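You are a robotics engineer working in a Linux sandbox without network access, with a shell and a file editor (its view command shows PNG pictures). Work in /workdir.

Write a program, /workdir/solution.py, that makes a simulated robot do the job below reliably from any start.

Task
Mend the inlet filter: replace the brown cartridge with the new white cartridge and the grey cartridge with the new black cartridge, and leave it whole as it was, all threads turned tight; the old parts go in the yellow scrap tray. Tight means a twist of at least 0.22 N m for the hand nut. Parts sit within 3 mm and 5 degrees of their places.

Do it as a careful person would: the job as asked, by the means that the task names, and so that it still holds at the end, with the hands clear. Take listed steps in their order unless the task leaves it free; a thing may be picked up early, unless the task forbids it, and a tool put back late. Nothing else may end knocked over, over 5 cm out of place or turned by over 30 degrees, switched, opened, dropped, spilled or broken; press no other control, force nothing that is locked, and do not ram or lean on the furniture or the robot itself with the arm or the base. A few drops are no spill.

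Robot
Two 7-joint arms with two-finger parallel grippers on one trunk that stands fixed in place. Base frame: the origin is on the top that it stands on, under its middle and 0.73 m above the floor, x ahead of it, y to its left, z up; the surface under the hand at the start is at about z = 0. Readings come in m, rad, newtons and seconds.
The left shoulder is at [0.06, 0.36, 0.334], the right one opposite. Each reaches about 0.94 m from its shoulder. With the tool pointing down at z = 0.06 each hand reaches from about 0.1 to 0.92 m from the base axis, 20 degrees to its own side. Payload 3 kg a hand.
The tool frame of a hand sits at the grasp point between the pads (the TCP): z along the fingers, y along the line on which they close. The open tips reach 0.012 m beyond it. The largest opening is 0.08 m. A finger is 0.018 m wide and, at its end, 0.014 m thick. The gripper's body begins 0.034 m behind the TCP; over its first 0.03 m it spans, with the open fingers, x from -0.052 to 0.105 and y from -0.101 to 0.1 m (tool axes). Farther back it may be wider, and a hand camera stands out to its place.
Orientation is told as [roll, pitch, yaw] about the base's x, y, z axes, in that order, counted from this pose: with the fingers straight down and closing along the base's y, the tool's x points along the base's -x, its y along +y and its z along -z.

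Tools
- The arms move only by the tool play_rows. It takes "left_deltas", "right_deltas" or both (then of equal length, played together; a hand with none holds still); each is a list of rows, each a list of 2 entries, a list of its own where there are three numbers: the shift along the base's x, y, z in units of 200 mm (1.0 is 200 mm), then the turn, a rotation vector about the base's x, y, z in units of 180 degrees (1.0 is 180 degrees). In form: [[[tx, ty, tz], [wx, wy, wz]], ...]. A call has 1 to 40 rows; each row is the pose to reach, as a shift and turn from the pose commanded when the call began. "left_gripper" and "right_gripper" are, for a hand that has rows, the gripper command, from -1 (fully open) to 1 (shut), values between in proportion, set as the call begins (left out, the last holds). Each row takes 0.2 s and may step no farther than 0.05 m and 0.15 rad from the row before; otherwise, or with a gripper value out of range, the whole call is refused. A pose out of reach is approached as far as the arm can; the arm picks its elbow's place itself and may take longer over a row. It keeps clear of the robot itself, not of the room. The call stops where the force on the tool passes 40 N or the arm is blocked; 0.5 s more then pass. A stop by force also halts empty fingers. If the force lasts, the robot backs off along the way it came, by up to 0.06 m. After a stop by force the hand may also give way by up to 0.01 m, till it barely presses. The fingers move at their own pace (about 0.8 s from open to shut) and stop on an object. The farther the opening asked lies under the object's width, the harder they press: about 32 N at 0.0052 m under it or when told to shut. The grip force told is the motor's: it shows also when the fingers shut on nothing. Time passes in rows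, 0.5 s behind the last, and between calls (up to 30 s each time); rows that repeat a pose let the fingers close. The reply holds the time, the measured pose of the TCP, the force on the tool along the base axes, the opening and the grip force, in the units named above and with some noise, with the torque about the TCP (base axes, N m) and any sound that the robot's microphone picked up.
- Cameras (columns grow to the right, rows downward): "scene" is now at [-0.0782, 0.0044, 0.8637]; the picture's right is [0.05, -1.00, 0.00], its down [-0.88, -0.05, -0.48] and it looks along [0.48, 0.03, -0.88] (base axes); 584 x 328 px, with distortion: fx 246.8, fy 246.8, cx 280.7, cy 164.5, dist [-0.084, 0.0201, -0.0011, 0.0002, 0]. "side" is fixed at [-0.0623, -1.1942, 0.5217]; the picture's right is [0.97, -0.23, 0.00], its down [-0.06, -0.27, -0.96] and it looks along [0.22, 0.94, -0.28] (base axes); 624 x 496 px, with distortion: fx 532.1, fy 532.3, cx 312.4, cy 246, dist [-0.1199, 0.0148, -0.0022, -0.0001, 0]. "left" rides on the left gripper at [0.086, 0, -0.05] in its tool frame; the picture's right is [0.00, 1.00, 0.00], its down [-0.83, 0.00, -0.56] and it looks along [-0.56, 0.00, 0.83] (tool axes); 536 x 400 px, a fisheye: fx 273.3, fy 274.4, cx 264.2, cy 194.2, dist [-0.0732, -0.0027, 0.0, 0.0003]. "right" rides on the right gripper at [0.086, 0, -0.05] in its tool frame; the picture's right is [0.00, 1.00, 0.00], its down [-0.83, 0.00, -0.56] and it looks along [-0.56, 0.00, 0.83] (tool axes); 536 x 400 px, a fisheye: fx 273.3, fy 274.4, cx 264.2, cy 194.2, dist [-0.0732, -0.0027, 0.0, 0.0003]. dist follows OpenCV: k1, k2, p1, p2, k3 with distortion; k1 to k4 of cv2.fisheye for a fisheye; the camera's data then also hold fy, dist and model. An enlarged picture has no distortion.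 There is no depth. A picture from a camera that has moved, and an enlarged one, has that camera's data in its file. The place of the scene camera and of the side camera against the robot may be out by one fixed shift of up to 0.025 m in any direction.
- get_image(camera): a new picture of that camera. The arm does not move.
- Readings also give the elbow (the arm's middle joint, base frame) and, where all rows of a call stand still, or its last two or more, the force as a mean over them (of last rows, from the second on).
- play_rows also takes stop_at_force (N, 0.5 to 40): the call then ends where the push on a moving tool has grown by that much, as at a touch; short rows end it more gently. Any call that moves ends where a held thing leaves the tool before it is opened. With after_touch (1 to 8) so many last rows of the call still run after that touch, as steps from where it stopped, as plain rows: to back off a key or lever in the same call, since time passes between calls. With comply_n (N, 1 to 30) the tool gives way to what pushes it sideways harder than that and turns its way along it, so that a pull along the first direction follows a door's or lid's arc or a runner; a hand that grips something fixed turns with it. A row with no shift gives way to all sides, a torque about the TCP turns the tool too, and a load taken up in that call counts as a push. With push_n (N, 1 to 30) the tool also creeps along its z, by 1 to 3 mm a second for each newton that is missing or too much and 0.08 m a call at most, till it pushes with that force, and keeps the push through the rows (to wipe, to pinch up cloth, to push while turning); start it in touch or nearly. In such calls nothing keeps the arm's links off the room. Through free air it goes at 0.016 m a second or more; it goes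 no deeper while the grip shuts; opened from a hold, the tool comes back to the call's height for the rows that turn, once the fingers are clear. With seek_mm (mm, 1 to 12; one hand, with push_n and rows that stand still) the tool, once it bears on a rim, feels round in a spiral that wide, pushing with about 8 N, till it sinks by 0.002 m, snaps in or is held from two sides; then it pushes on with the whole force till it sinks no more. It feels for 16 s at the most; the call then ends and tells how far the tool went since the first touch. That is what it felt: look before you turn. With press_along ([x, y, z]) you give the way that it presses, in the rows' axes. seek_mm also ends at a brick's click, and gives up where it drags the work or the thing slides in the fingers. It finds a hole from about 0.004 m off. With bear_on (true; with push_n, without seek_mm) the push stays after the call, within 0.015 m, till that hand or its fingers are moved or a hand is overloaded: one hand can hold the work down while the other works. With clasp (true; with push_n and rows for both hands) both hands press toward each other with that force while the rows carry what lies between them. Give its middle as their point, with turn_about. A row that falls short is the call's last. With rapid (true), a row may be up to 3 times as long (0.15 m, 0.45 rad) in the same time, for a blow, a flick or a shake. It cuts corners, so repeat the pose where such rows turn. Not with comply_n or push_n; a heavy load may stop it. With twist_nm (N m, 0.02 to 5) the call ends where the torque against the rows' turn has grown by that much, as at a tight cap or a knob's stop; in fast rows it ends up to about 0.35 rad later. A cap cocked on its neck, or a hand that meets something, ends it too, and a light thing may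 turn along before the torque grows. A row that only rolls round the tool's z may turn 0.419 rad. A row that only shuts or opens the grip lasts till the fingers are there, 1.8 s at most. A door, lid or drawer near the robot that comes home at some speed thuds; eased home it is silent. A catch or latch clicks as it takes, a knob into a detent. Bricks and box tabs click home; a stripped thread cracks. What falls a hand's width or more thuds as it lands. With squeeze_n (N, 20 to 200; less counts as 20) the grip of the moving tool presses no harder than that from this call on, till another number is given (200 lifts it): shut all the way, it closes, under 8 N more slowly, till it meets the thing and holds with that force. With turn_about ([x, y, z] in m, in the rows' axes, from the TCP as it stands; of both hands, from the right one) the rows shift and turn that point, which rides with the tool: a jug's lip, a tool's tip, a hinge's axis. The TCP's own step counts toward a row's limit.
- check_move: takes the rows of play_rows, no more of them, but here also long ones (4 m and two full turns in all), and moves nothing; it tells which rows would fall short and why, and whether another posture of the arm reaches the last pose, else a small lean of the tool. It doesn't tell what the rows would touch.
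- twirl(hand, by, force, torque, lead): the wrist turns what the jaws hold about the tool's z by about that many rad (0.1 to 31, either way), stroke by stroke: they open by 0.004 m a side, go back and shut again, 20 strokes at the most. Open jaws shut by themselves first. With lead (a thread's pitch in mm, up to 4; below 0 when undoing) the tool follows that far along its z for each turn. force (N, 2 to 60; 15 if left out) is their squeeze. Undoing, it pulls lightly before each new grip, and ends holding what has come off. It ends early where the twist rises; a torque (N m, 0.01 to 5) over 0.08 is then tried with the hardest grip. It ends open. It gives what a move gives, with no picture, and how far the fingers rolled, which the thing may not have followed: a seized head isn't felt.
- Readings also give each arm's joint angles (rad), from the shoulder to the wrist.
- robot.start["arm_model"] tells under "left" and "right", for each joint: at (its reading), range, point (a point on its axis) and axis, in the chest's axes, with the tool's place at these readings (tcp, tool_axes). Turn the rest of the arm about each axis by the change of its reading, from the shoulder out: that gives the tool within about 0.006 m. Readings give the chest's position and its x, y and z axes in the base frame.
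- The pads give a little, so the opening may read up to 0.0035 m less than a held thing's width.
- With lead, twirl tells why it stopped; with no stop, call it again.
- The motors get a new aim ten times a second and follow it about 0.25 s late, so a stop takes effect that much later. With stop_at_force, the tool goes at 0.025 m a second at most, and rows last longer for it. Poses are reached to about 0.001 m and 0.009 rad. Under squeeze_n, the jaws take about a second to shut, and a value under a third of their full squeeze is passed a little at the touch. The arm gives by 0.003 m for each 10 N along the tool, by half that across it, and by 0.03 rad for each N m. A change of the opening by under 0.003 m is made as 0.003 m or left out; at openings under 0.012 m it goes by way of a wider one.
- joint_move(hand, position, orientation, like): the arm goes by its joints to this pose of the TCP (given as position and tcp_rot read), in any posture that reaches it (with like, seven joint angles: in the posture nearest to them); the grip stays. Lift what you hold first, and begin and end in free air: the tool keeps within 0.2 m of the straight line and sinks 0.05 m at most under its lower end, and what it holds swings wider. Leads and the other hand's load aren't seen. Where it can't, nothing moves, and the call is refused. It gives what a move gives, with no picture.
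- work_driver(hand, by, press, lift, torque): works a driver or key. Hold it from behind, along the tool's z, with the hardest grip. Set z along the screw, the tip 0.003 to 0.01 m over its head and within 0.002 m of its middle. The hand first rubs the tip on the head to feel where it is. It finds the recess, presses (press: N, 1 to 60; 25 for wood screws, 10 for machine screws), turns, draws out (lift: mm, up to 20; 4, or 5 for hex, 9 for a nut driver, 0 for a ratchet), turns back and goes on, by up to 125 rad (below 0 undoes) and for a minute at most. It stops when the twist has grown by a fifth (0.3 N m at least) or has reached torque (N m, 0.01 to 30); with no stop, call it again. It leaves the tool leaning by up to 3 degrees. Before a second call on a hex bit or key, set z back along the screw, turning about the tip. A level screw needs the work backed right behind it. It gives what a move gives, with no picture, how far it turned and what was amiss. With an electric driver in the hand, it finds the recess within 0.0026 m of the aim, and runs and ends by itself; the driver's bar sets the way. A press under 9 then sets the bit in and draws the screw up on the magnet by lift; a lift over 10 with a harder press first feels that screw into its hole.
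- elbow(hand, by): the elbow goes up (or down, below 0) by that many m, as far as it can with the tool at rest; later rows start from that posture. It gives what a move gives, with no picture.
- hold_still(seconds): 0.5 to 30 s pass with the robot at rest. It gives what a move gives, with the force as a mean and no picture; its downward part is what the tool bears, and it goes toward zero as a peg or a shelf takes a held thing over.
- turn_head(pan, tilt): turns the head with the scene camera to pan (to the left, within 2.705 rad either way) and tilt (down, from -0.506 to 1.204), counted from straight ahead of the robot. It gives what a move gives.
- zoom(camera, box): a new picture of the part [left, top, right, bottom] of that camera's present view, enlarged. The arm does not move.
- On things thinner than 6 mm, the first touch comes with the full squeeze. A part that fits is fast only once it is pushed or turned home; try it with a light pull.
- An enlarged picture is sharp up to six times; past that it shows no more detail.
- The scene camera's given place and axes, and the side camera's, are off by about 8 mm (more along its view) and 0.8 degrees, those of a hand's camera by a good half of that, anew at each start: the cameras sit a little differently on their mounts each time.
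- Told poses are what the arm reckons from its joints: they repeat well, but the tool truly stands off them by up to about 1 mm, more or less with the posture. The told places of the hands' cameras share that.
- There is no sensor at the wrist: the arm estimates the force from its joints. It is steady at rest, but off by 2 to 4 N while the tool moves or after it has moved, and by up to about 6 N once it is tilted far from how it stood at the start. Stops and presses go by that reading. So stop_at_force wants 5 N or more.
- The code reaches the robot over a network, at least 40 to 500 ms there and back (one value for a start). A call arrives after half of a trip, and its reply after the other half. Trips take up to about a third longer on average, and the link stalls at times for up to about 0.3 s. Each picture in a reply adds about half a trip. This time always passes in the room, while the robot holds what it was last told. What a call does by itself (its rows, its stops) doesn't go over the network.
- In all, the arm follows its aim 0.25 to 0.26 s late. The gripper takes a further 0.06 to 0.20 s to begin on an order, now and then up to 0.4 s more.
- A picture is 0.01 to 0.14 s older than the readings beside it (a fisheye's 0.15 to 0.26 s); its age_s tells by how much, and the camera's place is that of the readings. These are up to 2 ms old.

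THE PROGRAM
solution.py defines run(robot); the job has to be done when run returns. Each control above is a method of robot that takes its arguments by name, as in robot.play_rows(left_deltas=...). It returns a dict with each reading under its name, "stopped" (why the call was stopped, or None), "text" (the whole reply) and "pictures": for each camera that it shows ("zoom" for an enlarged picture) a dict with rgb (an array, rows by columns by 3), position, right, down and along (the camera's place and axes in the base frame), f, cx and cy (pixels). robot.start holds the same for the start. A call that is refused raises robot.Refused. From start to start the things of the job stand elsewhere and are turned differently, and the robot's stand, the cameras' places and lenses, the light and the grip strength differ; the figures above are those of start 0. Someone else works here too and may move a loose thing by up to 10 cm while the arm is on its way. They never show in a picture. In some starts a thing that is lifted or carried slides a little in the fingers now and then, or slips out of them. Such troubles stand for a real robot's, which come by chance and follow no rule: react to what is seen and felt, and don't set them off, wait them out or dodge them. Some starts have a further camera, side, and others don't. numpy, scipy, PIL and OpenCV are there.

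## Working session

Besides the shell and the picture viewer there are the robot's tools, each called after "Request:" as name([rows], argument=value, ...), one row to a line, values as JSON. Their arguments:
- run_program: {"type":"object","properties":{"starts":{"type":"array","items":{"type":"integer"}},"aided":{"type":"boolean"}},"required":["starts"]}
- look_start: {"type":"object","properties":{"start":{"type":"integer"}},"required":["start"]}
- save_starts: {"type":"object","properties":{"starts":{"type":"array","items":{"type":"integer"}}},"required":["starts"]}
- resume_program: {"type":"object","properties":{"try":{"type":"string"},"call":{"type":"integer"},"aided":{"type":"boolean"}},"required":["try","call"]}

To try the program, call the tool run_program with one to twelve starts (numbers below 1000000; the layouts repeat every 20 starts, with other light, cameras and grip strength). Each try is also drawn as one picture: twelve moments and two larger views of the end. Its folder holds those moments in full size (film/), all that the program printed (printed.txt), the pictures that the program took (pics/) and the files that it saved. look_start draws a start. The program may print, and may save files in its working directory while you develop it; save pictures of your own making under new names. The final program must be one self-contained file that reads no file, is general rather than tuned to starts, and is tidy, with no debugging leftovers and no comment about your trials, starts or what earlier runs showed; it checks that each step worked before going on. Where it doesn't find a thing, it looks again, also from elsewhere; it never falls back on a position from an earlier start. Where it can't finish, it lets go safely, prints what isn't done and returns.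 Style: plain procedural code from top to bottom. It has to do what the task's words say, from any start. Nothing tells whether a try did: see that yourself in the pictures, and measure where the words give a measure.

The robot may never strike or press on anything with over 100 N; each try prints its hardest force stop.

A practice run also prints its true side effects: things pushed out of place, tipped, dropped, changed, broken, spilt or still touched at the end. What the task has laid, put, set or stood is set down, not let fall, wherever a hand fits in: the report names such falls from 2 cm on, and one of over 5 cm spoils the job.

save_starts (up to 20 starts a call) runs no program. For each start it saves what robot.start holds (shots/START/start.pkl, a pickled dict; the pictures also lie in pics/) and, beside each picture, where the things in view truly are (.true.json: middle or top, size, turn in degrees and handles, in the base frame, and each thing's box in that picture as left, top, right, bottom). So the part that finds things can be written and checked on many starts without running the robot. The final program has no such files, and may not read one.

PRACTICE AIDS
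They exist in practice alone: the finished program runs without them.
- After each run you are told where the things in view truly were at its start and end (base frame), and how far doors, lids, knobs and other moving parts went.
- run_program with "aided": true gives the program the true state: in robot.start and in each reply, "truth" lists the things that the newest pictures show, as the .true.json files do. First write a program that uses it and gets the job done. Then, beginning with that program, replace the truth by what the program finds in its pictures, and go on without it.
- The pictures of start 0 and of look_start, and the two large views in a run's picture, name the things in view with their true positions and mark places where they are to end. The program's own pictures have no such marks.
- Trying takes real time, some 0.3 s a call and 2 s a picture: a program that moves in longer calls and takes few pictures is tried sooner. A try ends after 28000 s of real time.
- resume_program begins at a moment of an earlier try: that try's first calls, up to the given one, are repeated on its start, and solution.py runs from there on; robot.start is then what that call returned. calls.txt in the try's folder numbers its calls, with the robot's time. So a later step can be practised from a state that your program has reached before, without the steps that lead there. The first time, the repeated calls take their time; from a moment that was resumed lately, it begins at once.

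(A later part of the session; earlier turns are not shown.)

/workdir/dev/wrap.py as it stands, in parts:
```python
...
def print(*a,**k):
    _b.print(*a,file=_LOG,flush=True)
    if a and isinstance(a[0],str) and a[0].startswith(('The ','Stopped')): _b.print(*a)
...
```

Request:
run_program(starts=[55,56,57,58,59,60,61,62,1207,4314,52068,730019], aided=false)

```text
start 55: the program ran to its end; ended at 1149 s after 317 calls; force stops 0; side effects: none; picture: runs/035_start55/film.png
truly, at the start (base frame, m): white cartridge middle [0.302, 0.174, 0.023], turned -38.0 degrees; black cartridge middle [0.431, 0.27, 0.023], turned -72.0 degrees; strainer disc middle [0.322, 0.025, 0.097], turned -90.0 degrees; orange cartridge middle [0.322, 0.025, 0.113], turned -90.0 degrees; clear sleeve middle [0.322, 0.025, 0.085], turned -90.0 degrees; filter lid middle [0.322, 0.025, 0.133], turned -90.0 degrees; hand nut middle [0.322, 0.025, 0.153], turned -90.0 degrees; brown cartridge middle [0.322, 0.025, 0.057], turned -90.0 degrees; grey cartridge middle [0.322, 0.025, 0.079], turned -90.0 degrees; scrap tray top [0.392, -0.195, 0.016], turned -90.0 degrees; filter leaflet middle [0.597, 0.041, 0.133], turned -90.0 degrees; filter head middle [0.322, 0.025, 0.084], turned -90.0 degrees; yellow scrap tray middle [0.392, -0.195, 0.023], turned -90.0 degrees; grey work board middle [0.322, 0.025, 0.011], turned -90.0 degrees; small yellow t-shirt middle [0.407, 0.529, 0.028], its own corners (two of the hem, then the upper outer ends) [[0.344, 0.547, 0.002], [0.373, 0.46, 0.002], [0.403, 0.433, 0.001], [0.363, 0.611, 0.001]], the middle of its top edge [0.507, 0.508, 0.002], 20% lying open
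truly, at the end (base frame, m): white cartridge middle [0.321, 0.025, 0.057], turned -118.0 degrees; black cartridge middle [0.321, 0.025, 0.079], turned -14.0 degrees; strainer disc middle [0.321, 0.025, 0.096], turned -70.0 degrees; orange cartridge middle [0.322, 0.025, 0.113], turned -89.0 degrees; clear sleeve middle [0.321, 0.025, 0.085], turned -120.0 degrees; filter lid middle [0.322, 0.025, 0.133], turned -90.0 degrees; hand nut middle [0.322, 0.025, 0.153], turned -90.0 degrees; brown cartridge middle [0.393, -0.231, 0.027], turned -150.0 degrees; grey cartridge middle [0.39, -0.162, 0.027], turned 20.0 degrees; scrap tray top [0.392, -0.195, 0.016], turned -90.0 degrees; filter head middle [0.322, 0.025, 0.084], turned -90.0 degrees; grey work board middle [0.322, 0.025, 0.011], turned -90.0 degrees; filter leaflet middle [0.597, 0.041, 0.133], turned -90.0 degrees; yellow scrap tray middle [0.392, -0.195, 0.023], turned -90.0 degrees
truly, parts that move: teal gift box front wall turns from 90 (shut) to 0 (open) degrees: -0 at the start, -0 to -0 on the way, -0 at the end; teal gift box left front ear turns from 90 (shut) to 0 (open) degrees: -0 at the start, -0 to -0 on the way, -0 at the end; teal gift box wall top turns from 90 (shut) to 0 (open) degrees: -0 at the start, -0 to -0 on the way, -0 at the end
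The filter is mended.

start 56: the program ran to its end; ended at 1096 s after 318 calls; force stops 0; side effects: none; picture: runs/035_start56/film.png
truly, at the start (base frame, m): white cartridge middle [0.387, 0.245, 0.023], turned 6.0 degrees; black cartridge middle [0.459, 0.208, 0.023], turned -131.0 degrees; strainer disc middle [0.322, -0.075, 0.097], turned -90.0 degrees; orange cartridge middle [0.322, -0.075, 0.113], turned -90.0 degrees; clear sleeve middle [0.322, -0.075, 0.085], turned -90.0 degrees; filter lid middle [0.322, -0.075, 0.133], turned -90.0 degrees; hand nut middle [0.322, -0.075, 0.153], turned -90.0 degrees; brown cartridge middle [0.322, -0.075, 0.057], turned -90.0 degrees; grey cartridge middle [0.322, -0.075, 0.079], turned -90.0 degrees; scrap tray top [0.392, -0.295, 0.016], turned -90.0 degrees; filter leaflet middle [0.595, -0.055, 0.133], turned -91.0 degrees; yellow scrap tray middle [0.392, -0.295, 0.023], turned -90.0 degrees; small yellow t-shirt middle [0.407, 0.429, 0.028], its own corners (two of the hem, then the upper outer ends) [[0.344, 0.447, 0.002], [0.373, 0.36, 0.002], [0.403, 0.333, 0.001], [0.363, 0.511, 0.001]], the middle of its top edge [0.507, 0.408, 0.002], 20% lying open; blue handkerchief middle [0.851, 0.303, 0.071], its own corners [[0.791, 0.181, 0.071], [0.968, 0.24, 0.071], [0.91, 0.419, 0.071], [0.733, 0.36, 0.071]], 100% lying open; filter head middle [0.322, -0.075, 0.084], turned -90.0 degrees
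truly, at the end (base frame, m): white cartridge middle [0.322, -0.075, 0.057], turned 56.0 degrees; black cartridge middle [0.323, -0.075, 0.079], turned 94.0 degrees; strainer disc middle [0.322, -0.075, 0.096], turned -86.0 degrees; orange cartridge middle [0.322, -0.074, 0.113], turned -108.0 degrees; clear sleeve middle [0.322, -0.075, 0.085], turned -89.0 degrees; filter lid middle [0.322, -0.075, 0.133], turned -88.0 degrees; hand nut middle [0.322, -0.075, 0.153], turned -26.0 degrees; brown cartridge middle [0.394, -0.331, 0.027], turned 18.0 degrees; grey cartridge middle [0.396, -0.263, 0.027], turned 18.0 degrees; scrap tray top [0.392, -0.295, 0.016], turned -90.0 degrees; filter head middle [0.322, -0.075, 0.084], turned -89.0 degrees; filter leaflet middle [0.595, -0.055, 0.133], turned -91.0 degrees; grey work board middle [0.322, -0.075, 0.011], turned -90.0 degrees
The filter is mended.

start 57: the program ran to its end; ended at 1130 s after 365 calls; force stops 0; side effects: none; picture: runs/035_start57/film.png
truly, at the start (base frame, m): white cartridge middle [0.289, 0.064, 0.023], turned -142.0 degrees; black cartridge middle [0.396, 0.048, 0.023], turned -66.0 degrees; strainer disc middle [0.322, -0.075, 0.097], turned -90.0 degrees; orange cartridge middle [0.322, -0.075, 0.113], turned -90.0 degrees; clear sleeve middle [0.322, -0.075, 0.085], turned -90.0 degrees; filter lid middle [0.322, -0.075, 0.133], turned -90.0 degrees; hand nut middle [0.322, -0.075, 0.153], turned -90.0 degrees; brown cartridge middle [0.322, -0.075, 0.057], turned -90.0 degrees; grey cartridge middle [0.322, -0.075, 0.079], turned -90.0 degrees; scrap tray top [0.392, -0.295, 0.016], turned -90.0 degrees; filter leaflet middle [0.588, -0.06, 0.133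], turned -92.0 degrees; yellow scrap tray middle [0.392, -0.295, 0.023], turned -90.0 degrees; filter head middle [0.322, -0.075, 0.084], turned -90.0 degrees; grey work board middle [0.322, -0.075, 0.011], turned -90.0 degrees; pink handkerchief middle [0.903, 0.052, 0.071], its own corners [[0.787, -0.019, 0.071], [0.968, -0.064, 0.071], [1.014, 0.119, 0.071], [0.832, 0.163, 0.071]], 100% lying open
truly, at the end (base frame, m): white cartridge middle [0.322, -0.075, 0.057], turned 108.0 degrees; black cartridge middle [0.321, -0.075, 0.079], turned -30.0 degrees; strainer disc middle [0.322, -0.075, 0.096], turned -84.0 degrees; orange cartridge middle [0.322, -0.075, 0.113], turned -94.0 degrees; clear sleeve middle [0.322, -0.075, 0.085], turned -115.0 degrees; filter lid middle [0.322, -0.075, 0.133], turned -119.0 degrees; hand nut middle [0.322, -0.075, 0.153], turned -109.0 degrees; brown cartridge middle [0.393, -0.33, 0.027], turned 20.0 degrees; grey cartridge middle [0.394, -0.263, 0.027], turned 16.0 degrees; scrap tray top [0.392, -0.295, 0.016], turned -90.0 degrees; filter head middle [0.322, -0.075, 0.084], turned -89.0 degrees; filter leaflet middle [0.588, -0.06, 0.133], turned -92.0 degrees; grey work board middle [0.322, -0.075, 0.011], turned -90.0 degrees
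The filter is mended.

start 58: the program ran to its end; ended at 1177 s after 388 calls; force stops 0; side effects: none; picture: runs/035_start58/film.png
truly, at the start (base frame, m): white cartridge middle [0.253, 0.197, 0.023], turned 53.0 degrees; black cartridge middle [0.279, 0.088, 0.023], turned 2.0 degrees; strainer disc middle [0.272, -0.025, 0.097], turned -90.0 degrees; orange cartridge middle [0.272, -0.025, 0.113], turned -90.0 degrees; clear sleeve middle [0.272, -0.025, 0.085], turned -90.0 degrees; filter lid middle [0.272, -0.025, 0.133], turned -90.0 degrees; hand nut middle [0.272, -0.025, 0.153], turned -90.0 degrees; brown cartridge middle [0.272, -0.025, 0.057], turned -90.0 degrees; grey cartridge middle [0.272, -0.025, 0.079], turned -90.0 degrees; scrap tray top [0.342, -0.245, 0.016], turned -90.0 degrees; yellow scrap tray middle [0.342, -0.245, 0.023], turned -90.0 degrees; filter leaflet middle [0.529, -0.032, 0.133], turned -89.0 degrees; filter head middle [0.272, -0.025, 0.084], turned -90.0 degrees; grey work board middle [0.272, -0.025, 0.011], turned -90.0 degrees; small yellow t-shirt middle [0.357, 0.479, 0.028], its own corners (two of the hem, then the upper outer ends) [[0.294, 0.497, 0.002], [0.323, 0.41, 0.002], [0.353, 0.383, 0.001], [0.313, 0.561, 0.001]], the middle of its top edge [0.457, 0.458, 0.002], 20% lying open
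truly, at the end (base frame, m): white cartridge middle [0.271, -0.025, 0.057], turned -36.0 degrees; black cartridge middle [0.271, -0.025, 0.079], turned -108.0 degrees; strainer disc middle [0.271, -0.025, 0.096], turned -87.0 degrees; orange cartridge middle [0.271, -0.025, 0.113], turned -91.0 degrees; clear sleeve middle [0.272, -0.025, 0.085], turned -95.0 degrees; filter lid middle [0.272, -0.025, 0.133], turned -86.0 degrees; hand nut middle [0.272, -0.025, 0.153], turned -94.0 degrees; brown cartridge middle [0.341, -0.216, 0.027], turned -141.0 degrees; grey cartridge middle [0.339, -0.284, 0.027], turned -153.0 degrees; scrap tray top [0.342, -0.245, 0.016], turned -90.0 degrees; filter leaflet middle [0.529, -0.032, 0.133], turned -89.0 degrees; filter head middle [0.272, -0.025, 0.084], turned -89.0 degrees; grey work board middle [0.272, -0.025, 0.011], turned -90.0 degrees
The filter lid: it left the fingers. Trying again.
The filter is mended.

start 59: the program ran to its end; ended at 1104 s after 332 calls; force stops 0; side effects: none; picture: runs/035_start59/film.png
truly, at the start (base frame, m): white cartridge middle [0.371, 0.129, 0.023], turned 100.0 degrees; black cartridge middle [0.439, 0.24, 0.023], turned -109.0 degrees; strainer disc middle [0.322, 0.025, 0.097], turned -90.0 degrees; orange cartridge middle [0.322, 0.025, 0.113], turned -90.0 degrees; clear sleeve middle [0.322, 0.025, 0.085], turned -90.0 degrees; filter lid middle [0.322, 0.025, 0.133], turned -90.0 degrees; hand nut middle [0.322, 0.025, 0.153], turned -90.0 degrees; brown cartridge middle [0.322, 0.025, 0.057], turned -90.0 degrees; grey cartridge middle [0.322, 0.025, 0.079], turned -90.0 degrees; scrap tray top [0.392, -0.195, 0.016], turned -90.0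 degrees; filter leaflet middle [0.597, 0.052, 0.133], turned -90.0 degrees; small yellow t-shirt middle [0.407, 0.529, 0.028], its own corners (two of the hem, then the upper outer ends) [[0.344, 0.547, 0.002], [0.373, 0.46, 0.002], [0.403, 0.433, 0.001], [0.363, 0.611, 0.001]], the middle of its top edge [0.507, 0.508, 0.002], 20% lying open; filter head middle [0.322, 0.025, 0.084], turned -90.0 degrees; grey work board middle [0.322, 0.025, 0.011], turned -90.0 degrees
truly, at the end (base frame, m): white cartridge middle [0.322, 0.025, 0.057], turned -30.0 degrees; black cartridge middle [0.322, 0.025, 0.079], turned -49.0 degrees; strainer disc middle [0.322, 0.025, 0.096], turned -88.0 degrees; orange cartridge middle [0.322, 0.025, 0.113], turned -87.0 degrees; clear sleeve middle [0.322, 0.025, 0.085], turned -105.0 degrees; filter lid middle [0.322, 0.025, 0.133], turned -86.0 degrees; hand nut middle [0.322, 0.025, 0.153], turned 29.0 degrees; brown cartridge middle [0.389, -0.231, 0.027], turned -146.0 degrees; grey cartridge middle [0.394, -0.163, 0.027], turned 16.0 degrees; scrap tray top [0.392, -0.195, 0.016], turned -90.0 degrees; filter head middle [0.322, 0.025, 0.084], turned -89.0 degrees; grey work board middle [0.322, 0.025, 0.011], turned -90.0 degrees; filter leaflet middle [0.597, 0.052, 0.133], turned -90.0 degrees; yellow scrap tray middle [0.392, -0.195, 0.023], turned -90.0 degrees
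truly, parts that move: teal gift box wall top turns from 90 (shut) to 0 (open) degrees: -0 at the start, -0 to -0 on the way, -0 at the end; teal gift box inner wall turns from 90 (shut) to 0 (open) degrees: -0 at the start, -0 to -0 on the way, -0 at the end
The filter is mended.

start 60: the program ran to its end; ended at 1161 s after 365 calls; force stops 0; side effects: none; picture: runs/035_start60/film.png
truly, at the start (base frame, m): white cartridge middle [0.449, -0.009, 0.023], turned -8.0 degrees; black cartridge middle [0.403, 0.244, 0.023], turned -107.0 degrees; strainer disc middle [0.322, -0.025, 0.097], turned -90.0 degrees; orange cartridge middle [0.322, -0.025, 0.113], turned -90.0 degrees; clear sleeve middle [0.322, -0.025, 0.085], turned -90.0 degrees; filter lid middle [0.322, -0.025, 0.133], turned -90.0 degrees; hand nut middle [0.322, -0.025, 0.153], turned -90.0 degrees; brown cartridge middle [0.322, -0.025, 0.057], turned -90.0 degrees; grey cartridge middle [0.322, -0.025, 0.079], turned -90.0 degrees; scrap tray top [0.392, -0.245, 0.016], turned -90.0 degrees; filter leaflet middle [0.594, -0.015, 0.133], turned -89.0 degrees; yellow scrap tray middle [0.392, -0.245, 0.023], turned -90.0 degrees; filter head middle [0.322, -0.025, 0.084], turned -90.0 degrees
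truly, at the end (base frame, m): white cartridge middle [0.322, -0.025, 0.057], turned -146.0 degrees; black cartridge middle [0.322, -0.025, 0.079], turned -56.0 degrees; strainer disc middle [0.321, -0.025, 0.096], turned -64.0 degrees; orange cartridge middle [0.322, -0.025, 0.113], turned -95.0 degrees; clear sleeve middle [0.322, -0.025, 0.085], turned -113.0 degrees; filter lid middle [0.322, -0.024, 0.133], turned -90.0 degrees; hand nut middle [0.322, -0.025, 0.153], turned -28.0 degrees; brown cartridge middle [0.394, -0.278, 0.027], turned 20.0 degrees; grey cartridge middle [0.395, -0.211, 0.027], turned 19.0 degrees; scrap tray top [0.392, -0.245, 0.016], turned -90.0 degrees; filter head middle [0.322, -0.025, 0.084], turned -89.0 degrees; grey work board middle [0.322, -0.025, 0.011], turned -90.0 degrees; filter leaflet middle [0.594, -0.015, 0.133], turned -89.0 degrees
The clear sleeve: it left the fingers. Trying again.
The filter is mended.

start 61: the program ran to its end; ended at 1032 s after 319 calls; force stops 0; side effects: none; picture: runs/035_start61/film.png
truly, at the start (base frame, m): white cartridge middle [0.312, 0.15, 0.023], turned 66.0 degrees; black cartridge middle [0.437, 0.294, 0.023], turned -30.0 degrees; strainer disc middle [0.322, 0.025, 0.097], turned -90.0 degrees; orange cartridge middle [0.322, 0.025, 0.113], turned -90.0 degrees; clear sleeve middle [0.322, 0.025, 0.085], turned -90.0 degrees; filter lid middle [0.322, 0.025, 0.133], turned -90.0 degrees; hand nut middle [0.322, 0.025, 0.153], turned -90.0 degrees; brown cartridge middle [0.322, 0.025, 0.057], turned -90.0 degrees; grey cartridge middle [0.322, 0.025, 0.079], turned -90.0 degrees; scrap tray top [0.392, -0.195, 0.016], turned -90.0 degrees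; filter leaflet middle [0.59, 0.027, 0.133], turned -91.0 degrees; blue handkerchief middle [0.851, 0.403, 0.071], its own corners [[0.791, 0.281, 0.071], [0.968, 0.34, 0.071], [0.91, 0.519, 0.071], [0.733, 0.46, 0.071]], 100% lying open; yellow scrap tray middle [0.392, -0.195, 0.023], turned -90.0 degrees
truly, at the end (base frame, m): white cartridge middle [0.321, 0.025, 0.057], turned -55.0 degrees; black cartridge middle [0.321, 0.025, 0.079], turned 30.0 degrees; strainer disc middle [0.322, 0.026, 0.096], turned -90.0 degrees; orange cartridge middle [0.321, 0.025, 0.113], turned -110.0 degrees; clear sleeve middle [0.322, 0.025, 0.085], turned -140.0 degrees; filter lid middle [0.322, 0.025, 0.133], turned -90.0 degrees; hand nut middle [0.322, 0.025, 0.153], turned -70.0 degrees; brown cartridge middle [0.389, -0.231, 0.027], turned -152.0 degrees; grey cartridge middle [0.394, -0.162, 0.027], turned 13.0 degrees; scrap tray top [0.392, -0.195, 0.016], turned -90.0 degrees; filter head middle [0.322, 0.025, 0.084], turned -90.0 degrees; filter leaflet middle [0.59, 0.027, 0.133], turned -91.0 degrees; grey work board middle [0.322, 0.025, 0.011], turned -90.0 degrees; yellow scrap tray middle [0.392, -0.195, 0.023], turned -90.0 degrees
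truly, parts that move: teal gift box front wall turns from 90 (shut) to 0 (open) degrees: -0 at the start, -0 to -0 on the way, -0 at the end; teal gift box wall top turns from 90 (shut) to 0 (open) degrees: -0 at the start, -0 to -0 on the way, -0 at the end; teal gift box inner wall turns from 90 (shut) to 0 (open) degrees: -0 at the start, -0 to -0 on the way, -0 at the end
The filter is mended.

start 62: the program ran to its end; ended at 1071 s after 324 calls; force stops 0; side effects: none; picture: runs/035_start62/film.png
truly, at the start (base frame, m): white cartridge middle [0.41, 0.274, 0.023], turned 36.0 degrees; black cartridge middle [0.313, 0.285, 0.023], turned 103.0 degrees; strainer disc middle [0.272, -0.025, 0.097], turned -90.0 degrees; orange cartridge middle [0.272, -0.025, 0.113], turned -90.0 degrees; clear sleeve middle [0.272, -0.025, 0.085], turned -90.0 degrees; filter lid middle [0.272, -0.025, 0.133], turned -90.0 degrees; hand nut middle [0.272, -0.025, 0.153], turned -90.0 degrees; brown cartridge middle [0.272, -0.025, 0.057], turned -90.0 degrees; grey cartridge middle [0.272, -0.025, 0.079], turned -90.0 degrees; scrap tray top [0.342, -0.245, 0.016], turned -90.0 degrees; filter leaflet middle [0.544, -0.006, 0.133], turned -90.0 degrees; yellow scrap tray middle [0.342, -0.245, 0.023], turned -90.0 degrees; blue handkerchief middle [0.801, 0.353, 0.071], its own corners [[0.741, 0.231, 0.071], [0.918, 0.29, 0.071], [0.86, 0.469, 0.071], [0.683, 0.41, 0.071]], 100% lying open; filter head middle [0.272, -0.025, 0.084], turned -90.0 degrees
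truly, at the end (base frame, m): white cartridge middle [0.272, -0.024, 0.057], turned -93.0 degrees; black cartridge middle [0.272, -0.024, 0.079], turned -7.0 degrees; strainer disc middle [0.272, -0.024, 0.096], turned -67.0 degrees; orange cartridge middle [0.272, -0.025, 0.113], turned -87.0 degrees; clear sleeve middle [0.272, -0.025, 0.085], turned -89.0 degrees; filter lid middle [0.272, -0.025, 0.133], turned -89.0 degrees; hand nut middle [0.272, -0.025, 0.153], turned -33.0 degrees; brown cartridge middle [0.338, -0.282, 0.027], turned -155.0 degrees; grey cartridge middle [0.347, -0.209, 0.027], turned 19.0 degrees; scrap tray top [0.342, -0.245, 0.016], turned -90.0 degrees; filter leaflet middle [0.544, -0.006, 0.133], turned -90.0 degrees; filter head middle [0.272, -0.025, 0.084], turned -89.0 degrees; grey work board middle [0.272, -0.025, 0.011], turned -90.0 degrees
truly, parts that move: teal gift box inner wall turns from 90 (shut) to 0 (open) degrees: -0 at the start, -0 to -0 on the way, -0 at the end
The filter is mended.

start 1207: the program ran to its end; ended at 684 s after 209 calls; force stops 0; side effects: none; picture: runs/035_start1207/film.png
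truly, at the start (base frame, m): white cartridge middle [0.398, 0.086, 0.023], turned -106.0 degrees; black cartridge middle [0.238, 0.131, 0.023], turned 142.0 degrees; strainer disc middle [0.272, 0.025, 0.097], turned -90.0 degrees; orange cartridge middle [0.272, 0.025, 0.113], turned -90.0 degrees; clear sleeve middle [0.272, 0.025, 0.085], turned -90.0 degrees; filter lid middle [0.272, 0.025, 0.133], turned -90.0 degrees; hand nut middle [0.272, 0.025, 0.153], turned -90.0 degrees; brown cartridge middle [0.272, 0.025, 0.057], turned -90.0 degrees; grey cartridge middle [0.272, 0.025, 0.079], turned -90.0 degrees; scrap tray top [0.342, -0.195, 0.016], turned -90.0 degrees; filter leaflet middle [0.541, -0.009, 0.133], turned -90.0 degrees; filter head middle [0.272, 0.025, 0.084], turned -90.0 degrees; grey work board middle [0.272, 0.025, 0.011], turned -90.0 degrees; blue handkerchief middle [0.801, 0.403, 0.071], its own corners [[0.741, 0.281, 0.071], [0.918, 0.34, 0.071], [0.86, 0.519, 0.071], [0.683, 0.46, 0.071]], 100% lying open; pink handkerchief middle [0.853, 0.152, 0.071], its own corners [[0.737, 0.081, 0.071], [0.918, 0.036, 0.071], [0.964, 0.219, 0.071], [0.782, 0.263, 0.071]], 100% lying open
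truly, at the end (base frame, m): white cartridge middle [0.257, -0.111, 0.023], turned -90.0 degrees; black cartridge middle [0.238, 0.131, 0.023], turned 142.0 degrees; strainer disc middle [0.175, -0.21, 0.019], turned -19.0 degrees; orange cartridge middle [0.347, 0.287, 0.022], turned -80.0 degrees; clear sleeve middle [0.178, 0.206, 0.057], turned -89.0 degrees; filter lid middle [0.18, -0.077, 0.021], turned -89.0 degrees; hand nut middle [0.325, 0.158, 0.023], turned 9.0 degrees; brown cartridge middle [0.344, -0.234, 0.027], turned -71.0 degrees; grey cartridge middle [0.346, -0.163, 0.027], turned 14.0 degrees; scrap tray top [0.342, -0.195, 0.016], turned -90.0 degrees; filter head middle [0.272, 0.025, 0.084], turned -89.0 degrees; yellow scrap tray middle [0.342, -0.195, 0.023], turned -90.0 degrees; grey work board middle [0.272, 0.025, 0.011], turned -90.0 degrees; filter leaflet middle [0.541, -0.009, 0.133], turned -90.0 degrees
The white cartridge: the arm fell short. Trying again.
The white cartridge: the arm fell short. Trying again.
The white cartridge: the arm fell short. Trying again.
The white cartridge: the arm fell short. Trying again.
The white cartridge: the arm fell short. Trying again.
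The white cartridge: the arm fell short. Trying again.
The white cartridge: the arm fell short. Trying again.
The white cartridge: the arm fell short. Trying again.
Stopped: the white cartridge could not be brought to the rod. Not done: white cartridge to the rod; black cartridge to the rod; strainer disc to the rod; orange cartridge to the rod; clear sleeve to the rod; filter lid to the rod; hand nut to the rod.

start 4314: the program ran to its end; ended at 1189 s after 345 calls; force stops 0; side effects: none; picture: runs/035_start4314/film.png
truly, at the start (base frame, m): white cartridge middle [0.451, 0.076, 0.023], turned 129.0 degrees; black cartridge middle [0.436, 0.342, 0.023], turned 101.0 degrees; strainer disc middle [0.322, 0.025, 0.097], turned -90.0 degrees; orange cartridge middle [0.322, 0.025, 0.113], turned -90.0 degrees; clear sleeve middle [0.322, 0.025, 0.085], turned -90.0 degrees; filter lid middle [0.322, 0.025, 0.133], turned -90.0 degrees; hand nut middle [0.322, 0.025, 0.153], turned -90.0 degrees; brown cartridge middle [0.322, 0.025, 0.057], turned -90.0 degrees; grey cartridge middle [0.322, 0.025, 0.079], turned -90.0 degrees; scrap tray top [0.392, -0.195, 0.016], turned -90.0 degrees; blue handkerchief middle [0.851, 0.403, 0.071], its own corners [[0.791, 0.281, 0.071], [0.968, 0.34, 0.071], [0.91, 0.519, 0.071], [0.733, 0.46, 0.071]], 100% lying open; filter leaflet middle [0.592, 0.025, 0.133], turned -90.0 degrees; yellow scrap tray middle [0.392, -0.195, 0.023], turned -90.0 degrees; small yellow t-shirt middle [0.407, 0.529, 0.028], its own corners (two of the hem, then the upper outer ends) [[0.344, 0.547, 0.002], [0.373, 0.46, 0.002], [0.403, 0.433, 0.001], [0.363, 0.611, 0.001]], the middle of its top edge [0.507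, 0.508, 0.002], 20% lying open
truly, at the end (base frame, m): white cartridge middle [0.322, 0.026, 0.057], turned -163.0 degrees; black cartridge middle [0.322, 0.026, 0.079], turned -38.0 degrees; strainer disc middle [0.322, 0.026, 0.096], turned -88.0 degrees; orange cartridge middle [0.322, 0.026, 0.113], turned -54.0 degrees; clear sleeve middle [0.322, 0.025, 0.085], turned -116.0 degrees; filter lid middle [0.322, 0.026, 0.133], turned -88.0 degrees; hand nut middle [0.322, 0.025, 0.153], turned -39.0 degrees; brown cartridge middle [0.389, -0.231, 0.027], turned -150.0 degrees; grey cartridge middle [0.392, -0.158, 0.027], turned 23.0 degrees; scrap tray top [0.392, -0.195, 0.016], turned -90.0 degrees; filter head middle [0.322, 0.025, 0.084], turned -91.0 degrees; grey work board middle [0.322, 0.025, 0.011], turned -90.0 degrees; filter leaflet middle [0.592, 0.025, 0.133], turned -90.0 degrees; yellow scrap tray middle [0.392, -0.195, 0.023], turned -90.0 degrees
The filter is mended.

start 52068: the program ran to its end; ended at 1265 s after 400 calls; force stops 0; side effects: none; picture: runs/035_start52068/film.png
truly, at the start (base frame, m): white cartridge middle [0.312, 0.132, 0.023], turned -53.0 degrees; black cartridge middle [0.438, 0.325, 0.023], turned -162.0 degrees; strainer disc middle [0.322, 0.025, 0.097], turned -90.0 degrees; orange cartridge middle [0.322, 0.025, 0.113], turned -90.0 degrees; clear sleeve middle [0.322, 0.025, 0.085], turned -90.0 degrees; filter lid middle [0.322, 0.025, 0.133], turned -90.0 degrees; hand nut middle [0.322, 0.025, 0.153], turned -90.0 degrees; brown cartridge middle [0.322, 0.025, 0.057], turned -90.0 degrees; grey cartridge middle [0.322, 0.025, 0.079], turned -90.0 degrees; scrap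 tray top [0.392, -0.195, 0.016], turned -90.0 degrees; filter leaflet middle [0.582, 0.054, 0.133], turned -90.0 degrees; blue handkerchief middle [0.851, 0.403, 0.071], its own corners [[0.791, 0.281, 0.071], [0.968, 0.34, 0.071], [0.91, 0.519, 0.071], [0.733, 0.46, 0.071]], 100% lying open; yellow scrap tray middle [0.392, -0.195, 0.023], turned -90.0 degrees
truly, at the end (base frame, m): white cartridge middle [0.321, 0.025, 0.057], turned 178.0 degrees; black cartridge middle [0.321, 0.024, 0.079], turned 34.0 degrees; strainer disc middle [0.322, 0.025, 0.096], turned -89.0 degrees; orange cartridge middle [0.321, 0.025, 0.113], turned -107.0 degrees; clear sleeve middle [0.322, 0.025, 0.085], turned -115.0 degrees; filter lid middle [0.321, 0.025, 0.133], turned -85.0 degrees; hand nut middle [0.322, 0.025, 0.153], turned -61.0 degrees; brown cartridge middle [0.39, -0.233, 0.027], turned -151.0 degrees; grey cartridge middle [0.392, -0.159, 0.027], turned -113.0 degrees; scrap tray top [0.392, -0.195, 0.016], turned -90.0 degrees; filter head middle [0.322, 0.025, 0.084], turned -89.0 degrees; filter leaflet middle [0.582, 0.054, 0.133], turned -90.0 degrees; grey work board middle [0.322, 0.025, 0.011], turned -90.0 degrees; yellow scrap tray middle [0.392, -0.195, 0.023], turned -90.0 degrees
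The clear sleeve: it left the fingers. Trying again.
The filter is mended.

start 730019: the program ran to its end; ended at 1145 s after 334 calls; force stops 0; side effects: none; picture: runs/035_start730019/film.png
truly, at the start (base frame, m): white cartridge middle [0.371, 0.129, 0.023], turned 100.0 degrees; black cartridge middle [0.439, 0.24, 0.023], turned -109.0 degrees; strainer disc middle [0.322, 0.025, 0.097], turned -90.0 degrees; orange cartridge middle [0.322, 0.025, 0.113], turned -90.0 degrees; clear sleeve middle [0.322, 0.025, 0.085], turned -90.0 degrees; filter lid middle [0.322, 0.025, 0.133], turned -90.0 degrees; hand nut middle [0.322, 0.025, 0.153], turned -90.0 degrees; brown cartridge middle [0.322, 0.025, 0.057], turned -90.0 degrees; grey cartridge middle [0.322, 0.025, 0.079], turned -90.0 degrees; scrap tray top [0.392, -0.195, 0.016], turned -90.0 degrees; filter leaflet middle [0.597, 0.052, 0.133], turned -90.0 degrees; yellow scrap tray middle [0.392, -0.195, 0.023], turned -90.0 degrees; small yellow t-shirt middle [0.407, 0.529, 0.028], its own corners (two of the hem, then the upper outer ends) [[0.344, 0.547, 0.002], [0.373, 0.46, 0.002], [0.403, 0.433, 0.001], [0.363, 0.611, 0.001]], the middle of its top edge [0.507, 0.508, 0.002], 20% lying open; blue handkerchief middle [0.851, 0.403, 0.071], its own corners [[0.791, 0.281, 0.071], [0.968, 0.34, 0.071], [0.91, 0.519, 0.071], [0.733, 0.46, 0.071]], 100% lying open
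truly, at the end (base frame, m): white cartridge middle [0.321, 0.026, 0.057], turned -29.0 degrees; black cartridge middle [0.322, 0.026, 0.079], turned -49.0 degrees; strainer disc middle [0.322, 0.026, 0.096], turned -87.0 degrees; orange cartridge middle [0.322, 0.026, 0.113], turned -87.0 degrees; clear sleeve middle [0.322, 0.025, 0.085], turned -110.0 degrees; filter lid middle [0.322, 0.025, 0.133], turned -89.0 degrees; hand nut middle [0.322, 0.025, 0.153], turned -131.0 degrees; brown cartridge middle [0.391, -0.232, 0.027], turned -144.0 degrees; grey cartridge middle [0.394, -0.159, 0.027], turned 25.0 degrees; scrap tray top [0.392, -0.195, 0.016], turned -90.0 degrees; filter head middle [0.322, 0.025, 0.084], turned -90.0 degrees; grey work board middle [0.322, 0.025, 0.011], turned -90.0 degrees; filter leaflet middle [0.597, 0.052, 0.133], turned -90.0 degrees; yellow scrap tray middle [0.392, -0.195, 0.023], turned -90.0 degrees
truly, parts that move: teal gift box front wall turns from 90 (shut) to 0 (open) degrees: -0 at the start, -0 to -0 on the way, -0 at the end; teal gift box left front ear turns from 90 (shut) to 0 (open) degrees: -0 at the start, -0 to -0 on the way, -0 at the end; teal gift box wall top turns from 90 (shut) to 0 (open) degrees: -0 at the start, -0 to -0 on the way, -0 at the end; teal gift box inner wall turns from 90 (shut) to 0 (open) degrees: -0 at the start, -0 to -0 on the way, -0 at the end
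The filter is mended.
```

```bash
cd /workdir && tail -52 runs/035_start1207/calls.txt | tr '\n' ';'; ls runs/035_start1207/pics | tail -12
```

```text
158 603.5 s play_rows;159 609.9 s play_rows;160 611.5 s play_rows;161 611.7 s get_image;162 613.2 s play_rows;163 613.6 s check_move;164 619.8 s play_rows;165 623.1 s play_rows;166 623.4 s get_image;167 623.9 s check_move;168 631.6 s play_rows;169 633.3 s play_rows;170 634.7 s play_rows;171 634.9 s get_image;172 636.4 s play_rows;173 639.0 s play_rows;174 640.9 s play_rows;175 642.5 s play_rows;176 644.6 s play_rows;177 645.5 s play_rows;178 646.5 s play_rows;179 648.0 s play_rows;180 649.6 s play_rows;181 650.6 s play_rows;182 651.9 s play_rows;183 653.0 s play_rows;184 654.3 s play_rows;185 655.3 s play_rows;186 656.6 s play_rows;187 657.6 s play_rows;188 659.0 s play_rows;189 660.0 s play_rows;190 661.3 s play_rows;191 662.3 s play_rows;192 663.7 s play_rows;193 664.6 s play_rows;194 666.0 s play_rows;195 667.0 s play_rows;196 668.4 s play_rows;197 669.3 s play_rows;198 670.7 s play_rows;199 671.7 s play_rows;200 673.1 s play_rows;201 674.0 s play_rows;202 675.4 s play_rows;203 676.4 s play_rows;204 677.8 s play_rows;205 678.7 s play_rows;206 680.1 s play_rows;207 681.1 s play_rows;208 682.8 s play_rows;209 683.8 s play_rows;160_left.json
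160_left.png
163_left.json
163_left.png
169_left.json
169_left.png
187_left.json
187_left.png
192_left.json
192_left.png
198_left.json
198_left.png
```

View /workdir/runs/035_start1207/film.png

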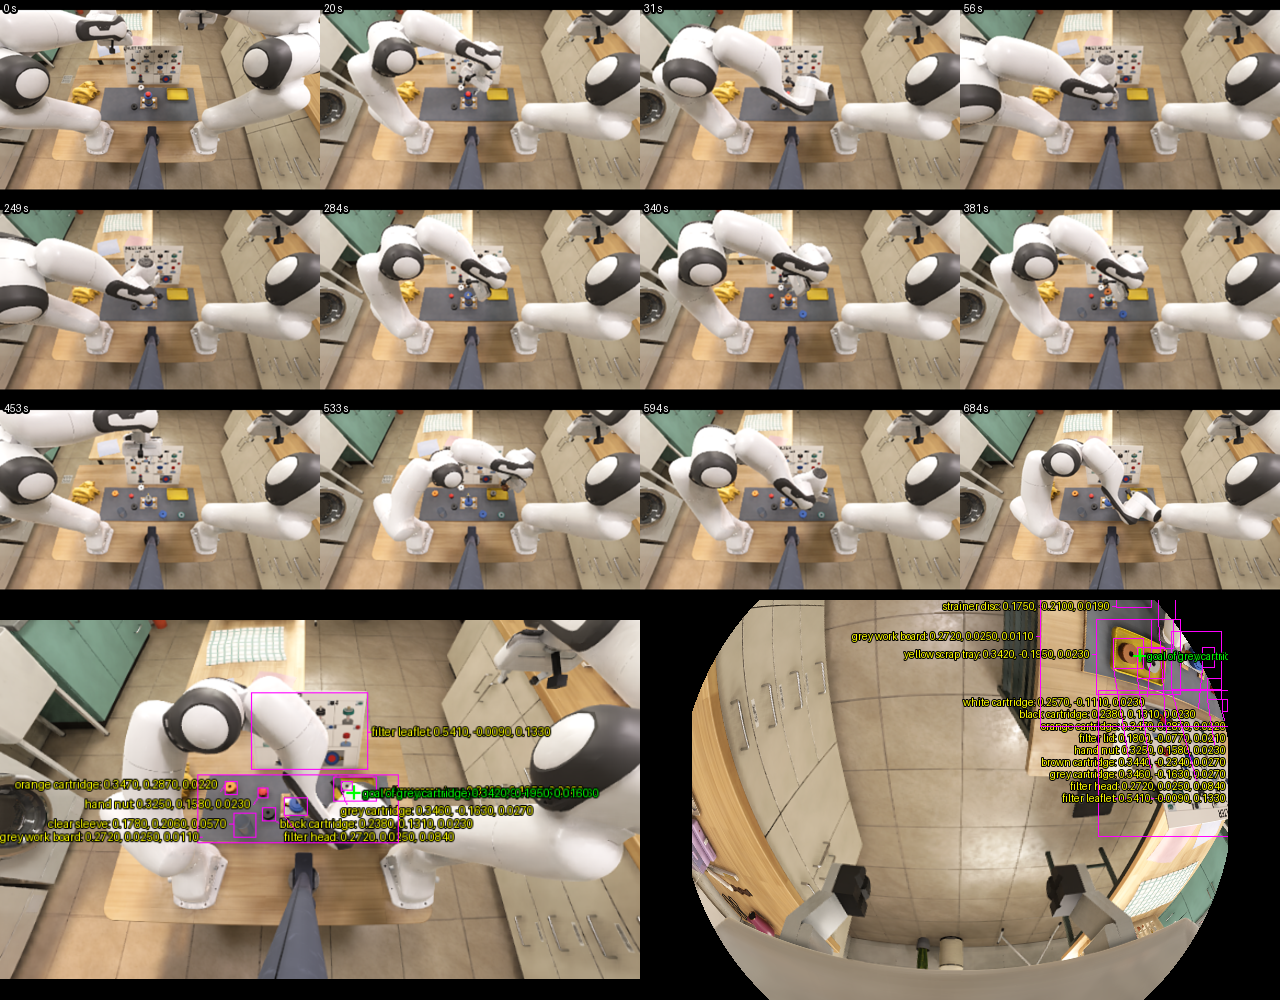

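```bash
cd /workdir && cat > solution.py <<'E'
import numpy as np
def run(robot):
    s=robot.start
    print(s['text'][:1500])
    def row(v): return [[(np.array(v)*k/3/0.2).tolist(),[0,0,0]] for k in (1,2,3)]
    for v in ([0,0,0.03],[0,0,0.1],[0.03,0,0.03],[0,0.03,0.03],[0.03,0.03,0.03],[0.03,0,0],[0,0.03,0],[-0.03,0,0.03],[0.01,0.01,0.04]):
        print(v,robot.check_move(left_deltas=row(v))['text'][:330])
    r=robot.play_rows(left_deltas=row([0,0,0.03])); print(r['text'][:900])
E
```

```text
(no output)
```

Request:
resume_program(try="035_start1207", call=174)

```text
start 1207: the program ran to its end; ended at 645 s after 10 calls; force stops 0; side effects: wf sediment is still touched; picture: runs/036_start1207/film.png
truly, at the start (base frame, m): white cartridge middle [0.398, 0.086, 0.023], turned -106.0 degrees; black cartridge middle [0.238, 0.131, 0.023], turned 142.0 degrees; strainer disc middle [0.272, 0.025, 0.097], turned -90.0 degrees; orange cartridge middle [0.272, 0.025, 0.113], turned -90.0 degrees; clear sleeve middle [0.272, 0.025, 0.085], turned -90.0 degrees; filter lid middle [0.272, 0.025, 0.133], turned -90.0 degrees; hand nut middle [0.272, 0.025, 0.153], turned -90.0 degrees; brown cartridge middle [0.272, 0.025, 0.057], turned -90.0 degrees; grey cartridge middle [0.272, 0.025, 0.079], turned -90.0 degrees; scrap tray top [0.342, -0.195, 0.016], turned -90.0 degrees; filter leaflet middle [0.541, -0.009, 0.133], turned -90.0 degrees; filter head middle [0.272, 0.025, 0.084], turned -90.0 degrees; grey work board middle [0.272, 0.025, 0.011], turned -90.0 degrees; blue handkerchief middle [0.801, 0.403, 0.071], its own corners [[0.741, 0.281, 0.071], [0.918, 0.34, 0.071], [0.86, 0.519, 0.071], [0.683, 0.46, 0.071]],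 100% lying open; pink handkerchief middle [0.853, 0.152, 0.071], its own corners [[0.737, 0.081, 0.071], [0.918, 0.036, 0.071], [0.964, 0.219, 0.071], [0.782, 0.263, 0.071]], 100% lying open
truly, at the end (base frame, m): white cartridge middle [0.248, -0.132, 0.053], turned -106.0 degrees; black cartridge middle [0.238, 0.131, 0.023], turned 142.0 degrees; strainer disc middle [0.175, -0.21, 0.019], turned -19.0 degrees; orange cartridge middle [0.347, 0.287, 0.022], turned -80.0 degrees; clear sleeve middle [0.178, 0.206, 0.057], turned -89.0 degrees; filter lid middle [0.18, -0.077, 0.021], turned -89.0 degrees; hand nut middle [0.325, 0.158, 0.023], turned 9.0 degrees; brown cartridge middle [0.344, -0.234, 0.027], turned -71.0 degrees; grey cartridge middle [0.346, -0.163, 0.027], turned 14.0 degrees; scrap tray top [0.342, -0.195, 0.016], turned -90.0 degrees; yellow scrap tray middle [0.342, -0.195, 0.023], turned -90.0 degrees; filter head middle [0.272, 0.025, 0.084], turned -89.0 degrees; grey work board middle [0.272, 0.025, 0.011], turned -90.0 degrees; filter leaflet middle [0.541, -0.009, 0.133], turned -90.0 degrees
time: 640.9
left_position: [0.2489, -0.1322, 0.0332]
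left_tcp_rot: [0.002, 0.873, -2.787]
left_force: [2.8, -1.1, 1.2]
left_mean force: [2.04, -1.03, 1.96]
left_wrist_torque: [0.04, 0.46, 0.16]
left_grip_width: 0.044
left_grip_force: 34.1
left_joint angles: [0.71, 0.862, 0.78, 2.023, -1.47, 1.47, -0.393]
left_elbow: [0.2328, 0.1351, 0.4949]
right_position: [0.4505, -0.5798, 0.45]
right_tcp_rot: [0.0, 0.0, 0.0]
right_force: [-1.1, -0.8, -0.4]
right_mean force: [-1.08, -0.84, -0.37]
right_wrist_torque: [0.11, -0.18, -0.01]
right_grip_width: 0.0799
right_grip_force: 0.1
right_joint angles: [-0.14, -0.377, -0.316, 2.142, -0.117, 1.361, -0.41]
right_elbow: [0.013, -0.3791, 0.6568]
left joints allow a turn about the tool's z of: [3.142, -2.443]
chest position: [0.0002, 0.0001, 0.3342]
chest axes: [[1.0, 0.0, 0.0], [0.0, 1.0, 0.0], [0.0, 0.0, 1.0]]
head pan, tilt: [-0.012, 1.119]
[0, 0, 0.03] every row is in reach
[0, 0, 0.1] left hand would fall short: row 3 (row 3: the arm would meet the other arm; short by 0.026 m and 0.0 rad; no clear posture reaches the last pose from here; it does with the tool turned by [0.087, -0.244, 0.0] rad about the base axes)
[0.03, 0, 0.03] every row is in reach
[0, 0.03, 0.03] every row is in reach
[0.03, 0.03, 0.03] every row is in reach
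[0.03, 0, 0] every row is in reach
[0, 0.03, 0] every row is in reach
[-0.03, 0, 0.03] every row is in reach
[0.01, 0.01, 0.04] every row is in reach
time: 644.5
left_position: [0.2486, -0.1319, 0.0629]
left_tcp_rot: [0.002, 0.873, -2.787]
left_force: [1.3, 0.2, 2.4]
left_wrist_torque: [-0.05, 0.65, -0.16]
left_grip_width: 0.044
left_grip_force: 34.0
left_joint angles: [0.684, 0.792, 0.817, 2.054, -1.424, 1.471, -0.424]
left_elbow: [0.2271, 0.1461, 0.516]
right_position: [0.4505, -0.5798, 0.45]
right_tcp_rot: [0.0, 0.0, 0.0]
right_force: [-1.0, -0.9, -0.5]
right_wrist_torque: [0.13, -0.18, -0.02]
right_grip_width: 0.0799
right_grip_force: 0.0
right_joint angles: [-0.14, -0.377, -0.316, 2.142, -0.117, 1.361, -0.41]
right_elbow: [0.013, -0.3791, 0.6568]
left joints allow a turn about the tool's z of: [3.142, -2.443]
chest position: [0.0002, 0.0001, 0.3342]
chest axes: [[1.0, 0.0, 0.0], [0.0, 1.0, 0.0], [0.0, 0.0, 1.0]]
head pan, tilt: [-0.012, 1.119]
```

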